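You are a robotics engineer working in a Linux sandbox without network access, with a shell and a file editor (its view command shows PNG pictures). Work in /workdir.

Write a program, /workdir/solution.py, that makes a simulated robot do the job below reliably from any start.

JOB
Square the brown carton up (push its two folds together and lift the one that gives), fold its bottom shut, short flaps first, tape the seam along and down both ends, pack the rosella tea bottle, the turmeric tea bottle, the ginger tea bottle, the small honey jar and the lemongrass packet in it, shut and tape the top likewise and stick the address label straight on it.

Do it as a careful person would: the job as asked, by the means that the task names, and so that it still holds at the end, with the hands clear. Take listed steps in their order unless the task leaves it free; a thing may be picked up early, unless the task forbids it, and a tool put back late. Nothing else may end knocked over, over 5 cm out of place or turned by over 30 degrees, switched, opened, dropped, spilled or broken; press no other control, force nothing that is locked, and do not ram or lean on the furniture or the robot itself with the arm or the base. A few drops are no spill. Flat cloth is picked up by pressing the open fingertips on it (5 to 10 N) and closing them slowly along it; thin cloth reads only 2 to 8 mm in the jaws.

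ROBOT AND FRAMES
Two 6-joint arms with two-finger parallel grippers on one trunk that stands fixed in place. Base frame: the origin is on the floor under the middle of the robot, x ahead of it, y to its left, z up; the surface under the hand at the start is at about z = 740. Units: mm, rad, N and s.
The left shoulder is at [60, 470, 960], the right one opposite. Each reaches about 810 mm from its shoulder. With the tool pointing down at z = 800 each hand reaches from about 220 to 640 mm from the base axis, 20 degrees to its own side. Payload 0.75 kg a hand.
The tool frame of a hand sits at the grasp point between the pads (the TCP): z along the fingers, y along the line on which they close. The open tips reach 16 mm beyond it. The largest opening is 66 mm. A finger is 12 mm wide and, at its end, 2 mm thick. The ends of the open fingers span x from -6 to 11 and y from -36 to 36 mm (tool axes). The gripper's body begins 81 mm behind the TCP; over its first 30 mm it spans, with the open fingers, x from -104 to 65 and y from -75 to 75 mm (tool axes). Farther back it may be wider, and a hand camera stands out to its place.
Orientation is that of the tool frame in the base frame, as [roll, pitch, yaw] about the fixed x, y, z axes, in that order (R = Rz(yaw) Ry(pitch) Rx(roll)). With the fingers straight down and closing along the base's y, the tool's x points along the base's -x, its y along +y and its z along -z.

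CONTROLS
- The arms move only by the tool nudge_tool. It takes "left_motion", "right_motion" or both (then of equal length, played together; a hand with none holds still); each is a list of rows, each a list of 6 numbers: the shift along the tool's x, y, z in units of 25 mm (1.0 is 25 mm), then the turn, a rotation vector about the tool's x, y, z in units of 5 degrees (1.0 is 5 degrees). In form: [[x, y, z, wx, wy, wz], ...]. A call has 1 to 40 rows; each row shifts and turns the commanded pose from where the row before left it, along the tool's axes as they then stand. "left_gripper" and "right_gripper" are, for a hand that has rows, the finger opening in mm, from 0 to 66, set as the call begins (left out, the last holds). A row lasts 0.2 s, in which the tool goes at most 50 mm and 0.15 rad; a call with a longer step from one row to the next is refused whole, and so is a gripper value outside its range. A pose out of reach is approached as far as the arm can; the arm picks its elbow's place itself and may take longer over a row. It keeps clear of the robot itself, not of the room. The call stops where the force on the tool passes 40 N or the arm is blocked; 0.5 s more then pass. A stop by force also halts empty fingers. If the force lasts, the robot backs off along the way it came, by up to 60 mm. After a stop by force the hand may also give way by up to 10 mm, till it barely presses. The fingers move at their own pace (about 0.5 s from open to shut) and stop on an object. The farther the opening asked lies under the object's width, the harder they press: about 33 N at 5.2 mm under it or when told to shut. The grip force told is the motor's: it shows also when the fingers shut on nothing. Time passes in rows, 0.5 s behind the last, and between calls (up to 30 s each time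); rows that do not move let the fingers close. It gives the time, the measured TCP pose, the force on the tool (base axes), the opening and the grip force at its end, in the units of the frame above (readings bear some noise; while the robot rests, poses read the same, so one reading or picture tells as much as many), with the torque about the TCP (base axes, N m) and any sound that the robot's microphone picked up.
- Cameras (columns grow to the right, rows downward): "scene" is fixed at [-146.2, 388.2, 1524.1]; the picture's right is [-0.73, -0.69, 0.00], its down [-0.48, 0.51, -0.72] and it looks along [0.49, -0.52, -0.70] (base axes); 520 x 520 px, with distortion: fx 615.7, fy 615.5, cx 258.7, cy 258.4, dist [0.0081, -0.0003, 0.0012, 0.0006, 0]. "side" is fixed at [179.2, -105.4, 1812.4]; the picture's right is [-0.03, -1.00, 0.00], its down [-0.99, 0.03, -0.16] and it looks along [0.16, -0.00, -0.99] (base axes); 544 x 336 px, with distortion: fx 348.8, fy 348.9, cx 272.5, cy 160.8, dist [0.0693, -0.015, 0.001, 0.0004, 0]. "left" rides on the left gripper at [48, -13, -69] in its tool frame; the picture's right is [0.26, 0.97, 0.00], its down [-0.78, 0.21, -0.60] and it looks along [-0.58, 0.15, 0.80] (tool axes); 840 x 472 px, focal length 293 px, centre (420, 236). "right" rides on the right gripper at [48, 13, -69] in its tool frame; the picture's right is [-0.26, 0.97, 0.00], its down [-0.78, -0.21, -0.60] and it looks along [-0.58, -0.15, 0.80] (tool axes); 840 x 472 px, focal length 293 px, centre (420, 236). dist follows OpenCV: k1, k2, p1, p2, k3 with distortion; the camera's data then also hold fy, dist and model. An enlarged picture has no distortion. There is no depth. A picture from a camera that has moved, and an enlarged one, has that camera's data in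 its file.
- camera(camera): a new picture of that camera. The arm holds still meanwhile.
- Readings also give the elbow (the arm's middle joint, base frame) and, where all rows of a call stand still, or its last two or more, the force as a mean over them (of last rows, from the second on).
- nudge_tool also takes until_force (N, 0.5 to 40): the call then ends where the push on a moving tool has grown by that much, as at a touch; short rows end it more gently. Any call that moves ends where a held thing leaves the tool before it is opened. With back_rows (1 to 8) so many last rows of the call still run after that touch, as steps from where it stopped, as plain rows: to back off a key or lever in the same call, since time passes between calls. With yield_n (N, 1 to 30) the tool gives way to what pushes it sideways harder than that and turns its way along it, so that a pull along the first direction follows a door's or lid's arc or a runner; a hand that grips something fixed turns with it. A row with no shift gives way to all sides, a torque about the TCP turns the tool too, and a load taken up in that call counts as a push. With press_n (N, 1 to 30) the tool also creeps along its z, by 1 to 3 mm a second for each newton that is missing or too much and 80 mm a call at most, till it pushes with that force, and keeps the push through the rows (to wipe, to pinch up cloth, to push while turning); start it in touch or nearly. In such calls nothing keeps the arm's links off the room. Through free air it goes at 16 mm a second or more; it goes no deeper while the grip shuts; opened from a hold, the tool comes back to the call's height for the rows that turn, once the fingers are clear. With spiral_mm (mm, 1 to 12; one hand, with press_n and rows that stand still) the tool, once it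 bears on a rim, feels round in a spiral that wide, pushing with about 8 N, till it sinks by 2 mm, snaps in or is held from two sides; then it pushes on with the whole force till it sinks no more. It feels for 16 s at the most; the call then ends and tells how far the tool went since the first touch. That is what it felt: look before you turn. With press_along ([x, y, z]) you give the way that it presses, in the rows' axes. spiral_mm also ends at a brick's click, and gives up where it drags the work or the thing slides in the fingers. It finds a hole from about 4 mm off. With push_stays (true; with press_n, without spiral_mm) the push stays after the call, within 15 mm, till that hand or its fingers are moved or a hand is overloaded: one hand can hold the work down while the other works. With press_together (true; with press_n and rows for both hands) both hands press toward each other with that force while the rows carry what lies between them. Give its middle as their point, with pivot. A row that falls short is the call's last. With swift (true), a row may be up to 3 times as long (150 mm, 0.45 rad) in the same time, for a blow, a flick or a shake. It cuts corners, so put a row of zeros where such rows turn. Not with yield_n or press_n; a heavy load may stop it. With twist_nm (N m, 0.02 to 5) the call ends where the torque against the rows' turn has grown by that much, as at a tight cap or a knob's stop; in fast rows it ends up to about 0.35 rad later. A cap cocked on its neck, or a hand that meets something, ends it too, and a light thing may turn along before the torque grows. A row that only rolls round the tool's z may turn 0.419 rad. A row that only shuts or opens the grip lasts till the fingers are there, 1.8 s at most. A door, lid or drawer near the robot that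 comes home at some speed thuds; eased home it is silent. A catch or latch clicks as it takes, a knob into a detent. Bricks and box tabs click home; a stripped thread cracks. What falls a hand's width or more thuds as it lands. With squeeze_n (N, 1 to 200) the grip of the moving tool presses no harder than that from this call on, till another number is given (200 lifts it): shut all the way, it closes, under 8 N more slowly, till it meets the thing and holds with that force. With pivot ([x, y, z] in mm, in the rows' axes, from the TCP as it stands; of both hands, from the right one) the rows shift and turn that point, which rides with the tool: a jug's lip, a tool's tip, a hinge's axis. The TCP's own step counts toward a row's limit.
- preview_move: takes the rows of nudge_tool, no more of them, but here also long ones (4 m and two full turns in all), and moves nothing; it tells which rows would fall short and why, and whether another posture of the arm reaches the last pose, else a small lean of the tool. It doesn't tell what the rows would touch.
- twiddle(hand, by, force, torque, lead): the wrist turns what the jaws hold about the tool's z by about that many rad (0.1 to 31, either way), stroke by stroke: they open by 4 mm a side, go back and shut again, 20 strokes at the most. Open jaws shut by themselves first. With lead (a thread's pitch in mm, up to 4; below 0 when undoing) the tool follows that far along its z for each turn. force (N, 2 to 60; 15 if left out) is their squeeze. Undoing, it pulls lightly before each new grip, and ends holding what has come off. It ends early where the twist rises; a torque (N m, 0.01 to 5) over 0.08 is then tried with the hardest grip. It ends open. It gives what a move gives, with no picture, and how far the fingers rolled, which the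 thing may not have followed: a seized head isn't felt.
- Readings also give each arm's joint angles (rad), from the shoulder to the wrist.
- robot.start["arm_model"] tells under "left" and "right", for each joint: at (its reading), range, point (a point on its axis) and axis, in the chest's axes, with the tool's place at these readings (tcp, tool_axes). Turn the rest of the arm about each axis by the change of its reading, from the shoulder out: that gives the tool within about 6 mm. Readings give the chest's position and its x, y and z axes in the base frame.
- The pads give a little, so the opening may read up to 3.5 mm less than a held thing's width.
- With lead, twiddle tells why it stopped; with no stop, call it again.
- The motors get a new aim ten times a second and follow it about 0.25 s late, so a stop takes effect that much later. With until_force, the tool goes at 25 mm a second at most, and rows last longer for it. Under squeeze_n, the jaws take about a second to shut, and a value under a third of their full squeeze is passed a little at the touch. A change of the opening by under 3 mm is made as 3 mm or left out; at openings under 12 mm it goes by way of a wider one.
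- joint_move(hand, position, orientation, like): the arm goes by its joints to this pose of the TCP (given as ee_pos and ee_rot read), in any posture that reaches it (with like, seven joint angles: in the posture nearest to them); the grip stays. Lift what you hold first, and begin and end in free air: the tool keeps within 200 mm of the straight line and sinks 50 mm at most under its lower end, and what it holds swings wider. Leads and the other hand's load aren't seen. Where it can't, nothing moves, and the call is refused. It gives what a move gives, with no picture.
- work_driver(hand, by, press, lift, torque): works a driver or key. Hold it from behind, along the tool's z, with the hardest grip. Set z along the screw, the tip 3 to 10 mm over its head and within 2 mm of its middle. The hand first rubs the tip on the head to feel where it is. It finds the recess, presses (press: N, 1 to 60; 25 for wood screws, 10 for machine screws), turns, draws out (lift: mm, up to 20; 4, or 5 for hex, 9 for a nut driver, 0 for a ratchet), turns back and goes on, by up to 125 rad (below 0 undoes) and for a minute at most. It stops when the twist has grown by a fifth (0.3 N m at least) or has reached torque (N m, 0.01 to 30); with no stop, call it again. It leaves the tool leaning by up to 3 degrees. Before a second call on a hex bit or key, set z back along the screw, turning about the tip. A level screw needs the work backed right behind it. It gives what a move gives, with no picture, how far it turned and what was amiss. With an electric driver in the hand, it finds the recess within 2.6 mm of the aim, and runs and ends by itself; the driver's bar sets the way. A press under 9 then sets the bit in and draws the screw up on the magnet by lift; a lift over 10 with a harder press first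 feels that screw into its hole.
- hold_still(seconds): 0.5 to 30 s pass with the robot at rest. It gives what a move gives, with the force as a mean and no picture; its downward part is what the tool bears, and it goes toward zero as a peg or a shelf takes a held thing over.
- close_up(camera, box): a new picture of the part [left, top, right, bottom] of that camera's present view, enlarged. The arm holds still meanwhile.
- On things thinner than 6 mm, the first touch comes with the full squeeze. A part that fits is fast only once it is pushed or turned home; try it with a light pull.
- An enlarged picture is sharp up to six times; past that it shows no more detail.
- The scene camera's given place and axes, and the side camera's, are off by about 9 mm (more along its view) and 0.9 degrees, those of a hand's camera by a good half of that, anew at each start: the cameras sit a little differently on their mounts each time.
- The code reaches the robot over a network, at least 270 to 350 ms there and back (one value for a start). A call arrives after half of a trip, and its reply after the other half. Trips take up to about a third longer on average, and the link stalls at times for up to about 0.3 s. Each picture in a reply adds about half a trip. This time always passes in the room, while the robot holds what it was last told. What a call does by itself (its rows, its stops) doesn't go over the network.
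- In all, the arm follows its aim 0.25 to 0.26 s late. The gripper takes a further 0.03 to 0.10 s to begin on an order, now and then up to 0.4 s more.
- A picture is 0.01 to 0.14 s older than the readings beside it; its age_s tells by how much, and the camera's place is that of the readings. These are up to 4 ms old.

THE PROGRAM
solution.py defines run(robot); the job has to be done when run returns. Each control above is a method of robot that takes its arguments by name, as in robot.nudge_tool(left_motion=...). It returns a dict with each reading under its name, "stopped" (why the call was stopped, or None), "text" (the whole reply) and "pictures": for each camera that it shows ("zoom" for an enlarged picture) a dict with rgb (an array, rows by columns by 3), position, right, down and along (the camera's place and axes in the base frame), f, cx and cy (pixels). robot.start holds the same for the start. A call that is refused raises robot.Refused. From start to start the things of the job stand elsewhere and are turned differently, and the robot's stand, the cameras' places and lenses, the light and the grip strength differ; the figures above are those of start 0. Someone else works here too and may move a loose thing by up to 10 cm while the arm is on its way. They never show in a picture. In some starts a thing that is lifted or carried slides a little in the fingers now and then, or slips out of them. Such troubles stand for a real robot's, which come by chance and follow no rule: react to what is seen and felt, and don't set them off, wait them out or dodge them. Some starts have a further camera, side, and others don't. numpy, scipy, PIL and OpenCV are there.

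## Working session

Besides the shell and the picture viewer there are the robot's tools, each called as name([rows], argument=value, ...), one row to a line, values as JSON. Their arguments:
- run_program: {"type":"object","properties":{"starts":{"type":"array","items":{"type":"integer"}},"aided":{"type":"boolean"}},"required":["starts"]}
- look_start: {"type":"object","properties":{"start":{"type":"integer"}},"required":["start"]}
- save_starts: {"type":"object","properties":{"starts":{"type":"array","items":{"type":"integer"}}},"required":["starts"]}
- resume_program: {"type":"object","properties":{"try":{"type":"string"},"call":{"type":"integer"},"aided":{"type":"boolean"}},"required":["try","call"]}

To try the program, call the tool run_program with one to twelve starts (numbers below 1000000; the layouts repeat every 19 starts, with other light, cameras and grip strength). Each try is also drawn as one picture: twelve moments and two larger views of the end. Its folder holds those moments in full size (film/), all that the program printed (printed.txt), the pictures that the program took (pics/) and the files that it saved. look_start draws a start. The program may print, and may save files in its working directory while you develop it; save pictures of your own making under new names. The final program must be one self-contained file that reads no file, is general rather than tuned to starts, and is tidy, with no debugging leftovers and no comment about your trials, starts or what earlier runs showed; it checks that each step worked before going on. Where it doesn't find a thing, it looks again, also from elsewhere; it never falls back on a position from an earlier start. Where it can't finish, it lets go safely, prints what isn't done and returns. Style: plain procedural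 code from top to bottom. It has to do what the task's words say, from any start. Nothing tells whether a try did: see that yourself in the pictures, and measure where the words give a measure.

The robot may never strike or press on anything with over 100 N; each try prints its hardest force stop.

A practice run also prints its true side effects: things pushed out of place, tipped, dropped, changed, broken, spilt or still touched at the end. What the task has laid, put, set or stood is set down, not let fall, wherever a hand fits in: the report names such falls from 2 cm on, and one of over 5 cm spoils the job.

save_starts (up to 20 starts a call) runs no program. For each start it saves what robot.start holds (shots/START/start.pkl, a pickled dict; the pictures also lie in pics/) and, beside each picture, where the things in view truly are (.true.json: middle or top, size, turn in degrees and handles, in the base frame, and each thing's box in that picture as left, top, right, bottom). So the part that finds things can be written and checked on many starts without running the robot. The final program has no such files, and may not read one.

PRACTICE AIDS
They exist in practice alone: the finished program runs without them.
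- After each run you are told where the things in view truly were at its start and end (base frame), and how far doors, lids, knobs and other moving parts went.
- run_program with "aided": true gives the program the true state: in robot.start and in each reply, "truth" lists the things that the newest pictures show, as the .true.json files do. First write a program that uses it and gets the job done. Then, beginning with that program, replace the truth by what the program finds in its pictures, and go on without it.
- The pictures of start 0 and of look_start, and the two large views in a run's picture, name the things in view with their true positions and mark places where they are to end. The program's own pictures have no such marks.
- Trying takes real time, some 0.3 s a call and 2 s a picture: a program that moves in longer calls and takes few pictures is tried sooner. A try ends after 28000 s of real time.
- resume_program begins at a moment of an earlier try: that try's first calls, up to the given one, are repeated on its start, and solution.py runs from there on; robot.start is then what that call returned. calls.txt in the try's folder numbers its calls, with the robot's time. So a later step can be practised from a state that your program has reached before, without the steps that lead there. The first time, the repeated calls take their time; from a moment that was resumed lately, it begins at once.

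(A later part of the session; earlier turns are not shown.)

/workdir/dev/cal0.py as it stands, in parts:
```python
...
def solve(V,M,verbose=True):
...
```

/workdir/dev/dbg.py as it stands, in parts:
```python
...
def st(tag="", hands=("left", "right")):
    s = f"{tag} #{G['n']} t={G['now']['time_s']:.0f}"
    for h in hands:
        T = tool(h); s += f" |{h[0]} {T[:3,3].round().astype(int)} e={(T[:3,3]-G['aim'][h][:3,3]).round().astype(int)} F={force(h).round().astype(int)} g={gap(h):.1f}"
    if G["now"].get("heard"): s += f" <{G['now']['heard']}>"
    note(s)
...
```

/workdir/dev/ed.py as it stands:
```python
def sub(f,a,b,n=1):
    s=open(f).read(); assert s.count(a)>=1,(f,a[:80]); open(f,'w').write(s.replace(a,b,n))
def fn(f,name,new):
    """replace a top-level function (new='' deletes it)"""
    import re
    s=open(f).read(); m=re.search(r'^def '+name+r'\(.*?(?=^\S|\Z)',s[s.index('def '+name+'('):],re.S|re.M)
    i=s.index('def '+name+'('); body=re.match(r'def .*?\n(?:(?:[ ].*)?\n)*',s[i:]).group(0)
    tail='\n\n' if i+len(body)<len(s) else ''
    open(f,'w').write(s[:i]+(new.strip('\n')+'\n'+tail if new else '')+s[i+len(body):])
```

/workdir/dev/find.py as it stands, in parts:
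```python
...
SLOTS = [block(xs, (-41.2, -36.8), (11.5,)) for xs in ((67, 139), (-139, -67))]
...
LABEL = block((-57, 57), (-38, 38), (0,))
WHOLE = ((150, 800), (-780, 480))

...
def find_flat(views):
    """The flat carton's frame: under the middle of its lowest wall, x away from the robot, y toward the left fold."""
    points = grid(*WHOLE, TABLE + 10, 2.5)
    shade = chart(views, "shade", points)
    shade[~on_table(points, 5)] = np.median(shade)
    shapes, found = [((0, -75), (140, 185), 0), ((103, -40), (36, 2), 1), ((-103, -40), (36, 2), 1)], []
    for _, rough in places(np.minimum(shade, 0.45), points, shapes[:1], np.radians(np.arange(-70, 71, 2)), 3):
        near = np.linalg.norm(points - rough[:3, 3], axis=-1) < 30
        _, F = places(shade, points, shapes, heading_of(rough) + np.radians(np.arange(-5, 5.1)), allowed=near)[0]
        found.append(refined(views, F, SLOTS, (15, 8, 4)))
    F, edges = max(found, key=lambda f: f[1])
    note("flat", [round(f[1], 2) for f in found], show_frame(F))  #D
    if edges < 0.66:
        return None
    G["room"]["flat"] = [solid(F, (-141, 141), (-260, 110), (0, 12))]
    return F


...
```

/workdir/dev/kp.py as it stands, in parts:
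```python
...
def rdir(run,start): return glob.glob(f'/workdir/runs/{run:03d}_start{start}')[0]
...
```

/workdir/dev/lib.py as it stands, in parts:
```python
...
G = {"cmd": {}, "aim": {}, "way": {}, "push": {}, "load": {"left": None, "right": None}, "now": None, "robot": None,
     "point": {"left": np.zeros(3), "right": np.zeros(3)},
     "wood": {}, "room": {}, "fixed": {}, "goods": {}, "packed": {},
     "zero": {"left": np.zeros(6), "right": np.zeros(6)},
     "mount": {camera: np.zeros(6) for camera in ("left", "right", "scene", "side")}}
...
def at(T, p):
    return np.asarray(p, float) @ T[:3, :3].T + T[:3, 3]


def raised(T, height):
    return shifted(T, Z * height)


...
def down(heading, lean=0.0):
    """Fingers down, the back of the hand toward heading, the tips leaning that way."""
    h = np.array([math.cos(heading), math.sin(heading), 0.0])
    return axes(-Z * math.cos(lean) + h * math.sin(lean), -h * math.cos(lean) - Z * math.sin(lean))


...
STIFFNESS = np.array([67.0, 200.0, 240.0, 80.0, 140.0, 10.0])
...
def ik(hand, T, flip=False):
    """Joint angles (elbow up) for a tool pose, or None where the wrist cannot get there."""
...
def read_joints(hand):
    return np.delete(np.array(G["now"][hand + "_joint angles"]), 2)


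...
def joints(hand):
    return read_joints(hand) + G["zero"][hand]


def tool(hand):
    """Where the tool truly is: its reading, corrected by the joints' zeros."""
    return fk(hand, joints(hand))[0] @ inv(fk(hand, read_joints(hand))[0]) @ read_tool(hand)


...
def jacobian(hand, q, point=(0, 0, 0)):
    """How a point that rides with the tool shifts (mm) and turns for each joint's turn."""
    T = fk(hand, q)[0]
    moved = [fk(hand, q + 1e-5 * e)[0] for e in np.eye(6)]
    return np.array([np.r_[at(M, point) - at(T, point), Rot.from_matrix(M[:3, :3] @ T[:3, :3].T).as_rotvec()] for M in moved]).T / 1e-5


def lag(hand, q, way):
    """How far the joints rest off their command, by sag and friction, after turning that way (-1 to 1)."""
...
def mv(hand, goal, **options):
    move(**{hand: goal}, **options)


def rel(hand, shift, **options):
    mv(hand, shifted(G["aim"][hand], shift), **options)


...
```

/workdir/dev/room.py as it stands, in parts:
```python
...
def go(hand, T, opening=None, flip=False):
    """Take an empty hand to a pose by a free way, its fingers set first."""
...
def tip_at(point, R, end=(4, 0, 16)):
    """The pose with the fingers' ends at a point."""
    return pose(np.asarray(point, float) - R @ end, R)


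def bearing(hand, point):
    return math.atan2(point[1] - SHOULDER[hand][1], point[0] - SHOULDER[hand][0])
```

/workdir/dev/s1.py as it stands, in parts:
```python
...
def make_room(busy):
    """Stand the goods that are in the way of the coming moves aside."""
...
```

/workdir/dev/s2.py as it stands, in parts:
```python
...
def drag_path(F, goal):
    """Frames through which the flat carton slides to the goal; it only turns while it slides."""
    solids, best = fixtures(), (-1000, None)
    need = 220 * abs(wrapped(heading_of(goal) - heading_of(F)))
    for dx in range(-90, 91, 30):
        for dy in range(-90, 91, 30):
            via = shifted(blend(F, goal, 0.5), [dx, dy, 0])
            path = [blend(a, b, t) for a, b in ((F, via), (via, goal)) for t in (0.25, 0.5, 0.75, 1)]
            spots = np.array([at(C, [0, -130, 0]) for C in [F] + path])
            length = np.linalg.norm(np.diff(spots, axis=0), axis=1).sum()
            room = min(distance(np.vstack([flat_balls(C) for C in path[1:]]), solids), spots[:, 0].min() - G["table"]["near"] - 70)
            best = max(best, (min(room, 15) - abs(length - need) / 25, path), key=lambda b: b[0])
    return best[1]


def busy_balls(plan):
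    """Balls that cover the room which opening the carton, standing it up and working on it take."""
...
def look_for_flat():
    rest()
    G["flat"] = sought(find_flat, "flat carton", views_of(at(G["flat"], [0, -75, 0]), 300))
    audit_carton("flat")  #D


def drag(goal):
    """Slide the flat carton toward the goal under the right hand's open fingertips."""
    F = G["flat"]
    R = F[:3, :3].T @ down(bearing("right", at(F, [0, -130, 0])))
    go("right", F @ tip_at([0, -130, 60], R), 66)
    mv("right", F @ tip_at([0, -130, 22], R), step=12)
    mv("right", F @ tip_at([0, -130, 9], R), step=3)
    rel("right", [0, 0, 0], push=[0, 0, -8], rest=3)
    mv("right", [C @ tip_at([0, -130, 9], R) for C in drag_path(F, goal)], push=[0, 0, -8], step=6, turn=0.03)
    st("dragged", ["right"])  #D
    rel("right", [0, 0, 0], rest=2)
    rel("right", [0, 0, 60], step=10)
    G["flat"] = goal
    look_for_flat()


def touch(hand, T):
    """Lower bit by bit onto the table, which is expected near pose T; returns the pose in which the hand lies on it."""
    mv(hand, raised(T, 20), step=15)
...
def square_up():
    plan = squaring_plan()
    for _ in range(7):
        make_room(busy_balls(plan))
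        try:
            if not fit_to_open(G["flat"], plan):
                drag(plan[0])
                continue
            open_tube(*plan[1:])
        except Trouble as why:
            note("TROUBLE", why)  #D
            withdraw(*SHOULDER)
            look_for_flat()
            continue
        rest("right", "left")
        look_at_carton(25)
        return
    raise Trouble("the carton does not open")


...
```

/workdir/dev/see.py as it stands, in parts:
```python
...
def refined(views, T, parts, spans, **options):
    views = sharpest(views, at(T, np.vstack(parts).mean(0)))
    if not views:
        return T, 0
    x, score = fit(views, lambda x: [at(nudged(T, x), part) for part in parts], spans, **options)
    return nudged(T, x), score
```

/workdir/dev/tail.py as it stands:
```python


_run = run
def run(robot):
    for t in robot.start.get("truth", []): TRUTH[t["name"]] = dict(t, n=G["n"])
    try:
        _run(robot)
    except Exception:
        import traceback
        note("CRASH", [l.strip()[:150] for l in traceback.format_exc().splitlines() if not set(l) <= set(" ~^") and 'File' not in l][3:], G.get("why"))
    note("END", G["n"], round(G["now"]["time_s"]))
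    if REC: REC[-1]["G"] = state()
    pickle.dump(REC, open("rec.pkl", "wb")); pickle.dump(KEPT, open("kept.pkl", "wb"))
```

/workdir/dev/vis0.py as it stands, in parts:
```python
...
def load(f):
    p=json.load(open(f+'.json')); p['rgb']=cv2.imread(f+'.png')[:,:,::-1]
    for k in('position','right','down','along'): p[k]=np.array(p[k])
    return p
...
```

```bash
cd /workdir/dev; cat > /tmp/w.py <<'E'
exec(open('/workdir/dev/kp.py').read())
import re
def wrench(h):
    q=joints(h); qc=min((ik(h,G['cmd'][h],f) for f in(0,1)),key=lambda a:np.abs(a-read_joints(h)).sum())+G['zero'][h]
    tq=STIFFNESS*(qc+lag(h,q,G['way'][h])-q); J=jacobian(h,q,(4,0,16)).copy(); J[:3]/=1000
    return np.linalg.solve(J.T,tq)
if __name__=='__main__':
  for s in (0,1,2,7,8,12,13,14,16,17):
    ns=[int(m) for m in re.findall(r'dragged #(\d+)',open(rdir(79,s)+'/log.txt').read())][:3]
    R={r['n']:r for r in pickle.load(open(rdir(79,s)+'/rec.pkl','rb'))}
    for n in ns:
        G.update(R[n]['G']); G['now']=R[n]['reply']; w=wrench('right')
        k=max(i for i in range(n-4,n) if len(R[i]['args'].get('right_motion',[]))==4); G.update(R[k]['G']); G['now']=R[k]['reply']; w0=wrench('right')
        print(s,n,'before',w0[:3].round(1),'end',w.round(1),'mu %.2f'%(np.hypot(*w[:2])/-w[2]))
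E
python3 /tmp/w.py; sed -n '/^def hidden/,/^def profiles/p' see.py; sed -n 1,19p room.py
```

```text
0 131 before [ -0.    0.7 -15.6] end [ -6.8  -1.9 -13.    1.8  -1.3  -0. ] mu 0.54
1 112 before [ -0.6  -0.4 -10.8] end [-10.3  -2.9 -11.7   1.3  -2.1   0. ] mu 0.91
2 161 before [  0.4   0.4 -10.6] end [-13.4  -3.4 -12.8   2.3  -2.9   0.2] mu 1.08
2 173 before [  3.9   2.2 -13.4] end [-4.9  0.7 -9.2 -0.7 -0.7  0.1] mu 0.53
2 185 before [  2.7   2.  -15.1] end [-0.5  2.6 -9.9 -1.3  0.3  0. ] mu 0.26
7 122 before [  0.2  -0.2 -12.7] end [-13.6  -6.7  -9.    1.7  -2.6  -0. ] mu 1.68
7 134 before [ -1.7  -0.8 -15.1] end [ -2.2   2.6 -11.1  -0.8  -0.   -0.1] mu 0.31
8 134 before [  3.1   1.5 -12.6] end [-7.1 -0.4 -8.8  0.  -1.2 -0.1] mu 0.80
12 111 before [  0.1  -0.1 -15.2] end [ -4.4   0.8 -10.2  -0.6  -0.5  -0.1] mu 0.44
13 139 before [  3.2   0.9 -13.6] end [ -2.2   4.7 -15.7  -0.4  -0.5  -0.1] mu 0.33
13 151 before [ -1.    0.1 -17.9] end [ -1.2   6.7 -12.9  -1.2   0.6  -0.1] mu 0.53
13 163 before [  3.7   2.7 -19.2] end [  2.1   9.4 -20.8   0.   -0.2  -0.2] mu 0.46
14 110 before [  2.1   1.7 -12.8] end [-5.9 -0.1 -9.7  0.4 -0.4  0. ] mu 0.61
16 112 before [  2.4   0.8 -12.2] end [  4.5   9.9 -18.6  -1.1   0.3  -0.3] mu 0.58
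17 181 before [ -4.4  -0.7 -16.9] end [ -4.7  10.7 -15.9  -1.6  -1.2  -0.3] mu 0.74
def hidden(eye, points, panels):
    """Which points lie behind one of the panels (rectangles given by their corners)."""
    out = np.zeros(len(points), bool)
    for a, b, c, _ in panels:
        normal = unit(np.cross(b - a, c - a))
        t = ((a - eye) @ normal) / ((points - eye) @ normal + 1e-9)
        hit = eye + t[:, None] * (points - eye) - a
        u, v = hit @ (b - a) / ((b - a) @ (b - a)), hit @ (c - a) / ((c - a) @ (c - a))
        out |= (t > 0) & ((1 - t) * np.linalg.norm(points - eye, axis=1) > 8) & (np.abs(u - 0.5) < 0.52) & (np.abs(v - 0.5) < 0.52)
    return out


def profiles(view, image, model, x, reach, panels):


REST = {"left": pose([360, 430, 1000], down(rad(-80), rad(20))), "right": pose([360, -440, 1080], down(rad(80), rad(20)))}


def solid(T, xs, ys, zs, radius=0):
    """A box in a frame, grown by a radius."""
    low, high = np.array([xs, ys, zs], float).T
    return inv(T @ pose((low + high) / 2)), (high - low) / 2, radius


def furnish(near, far):
    """The table, the board behind it and the robot's own stand as obstacles."""
    world, wide = np.eye(4), (-2000, 2000)
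    G["room"]["table"] = [solid(world, (near, 2000), wide, (0, TABLE))]
    G["room"]["board"] = [solid(pose([far, 0, TABLE], Ry(rad(12))), (0, 300), (-480, 120), (0, 420))]
    G["room"]["stand"] = [solid(world, (-500, 172), wide, (0, 834))] + [solid(pose(p), (0, 0), (0, 0), (-130, -20), 88) for p in SHOULDER.values()]
```

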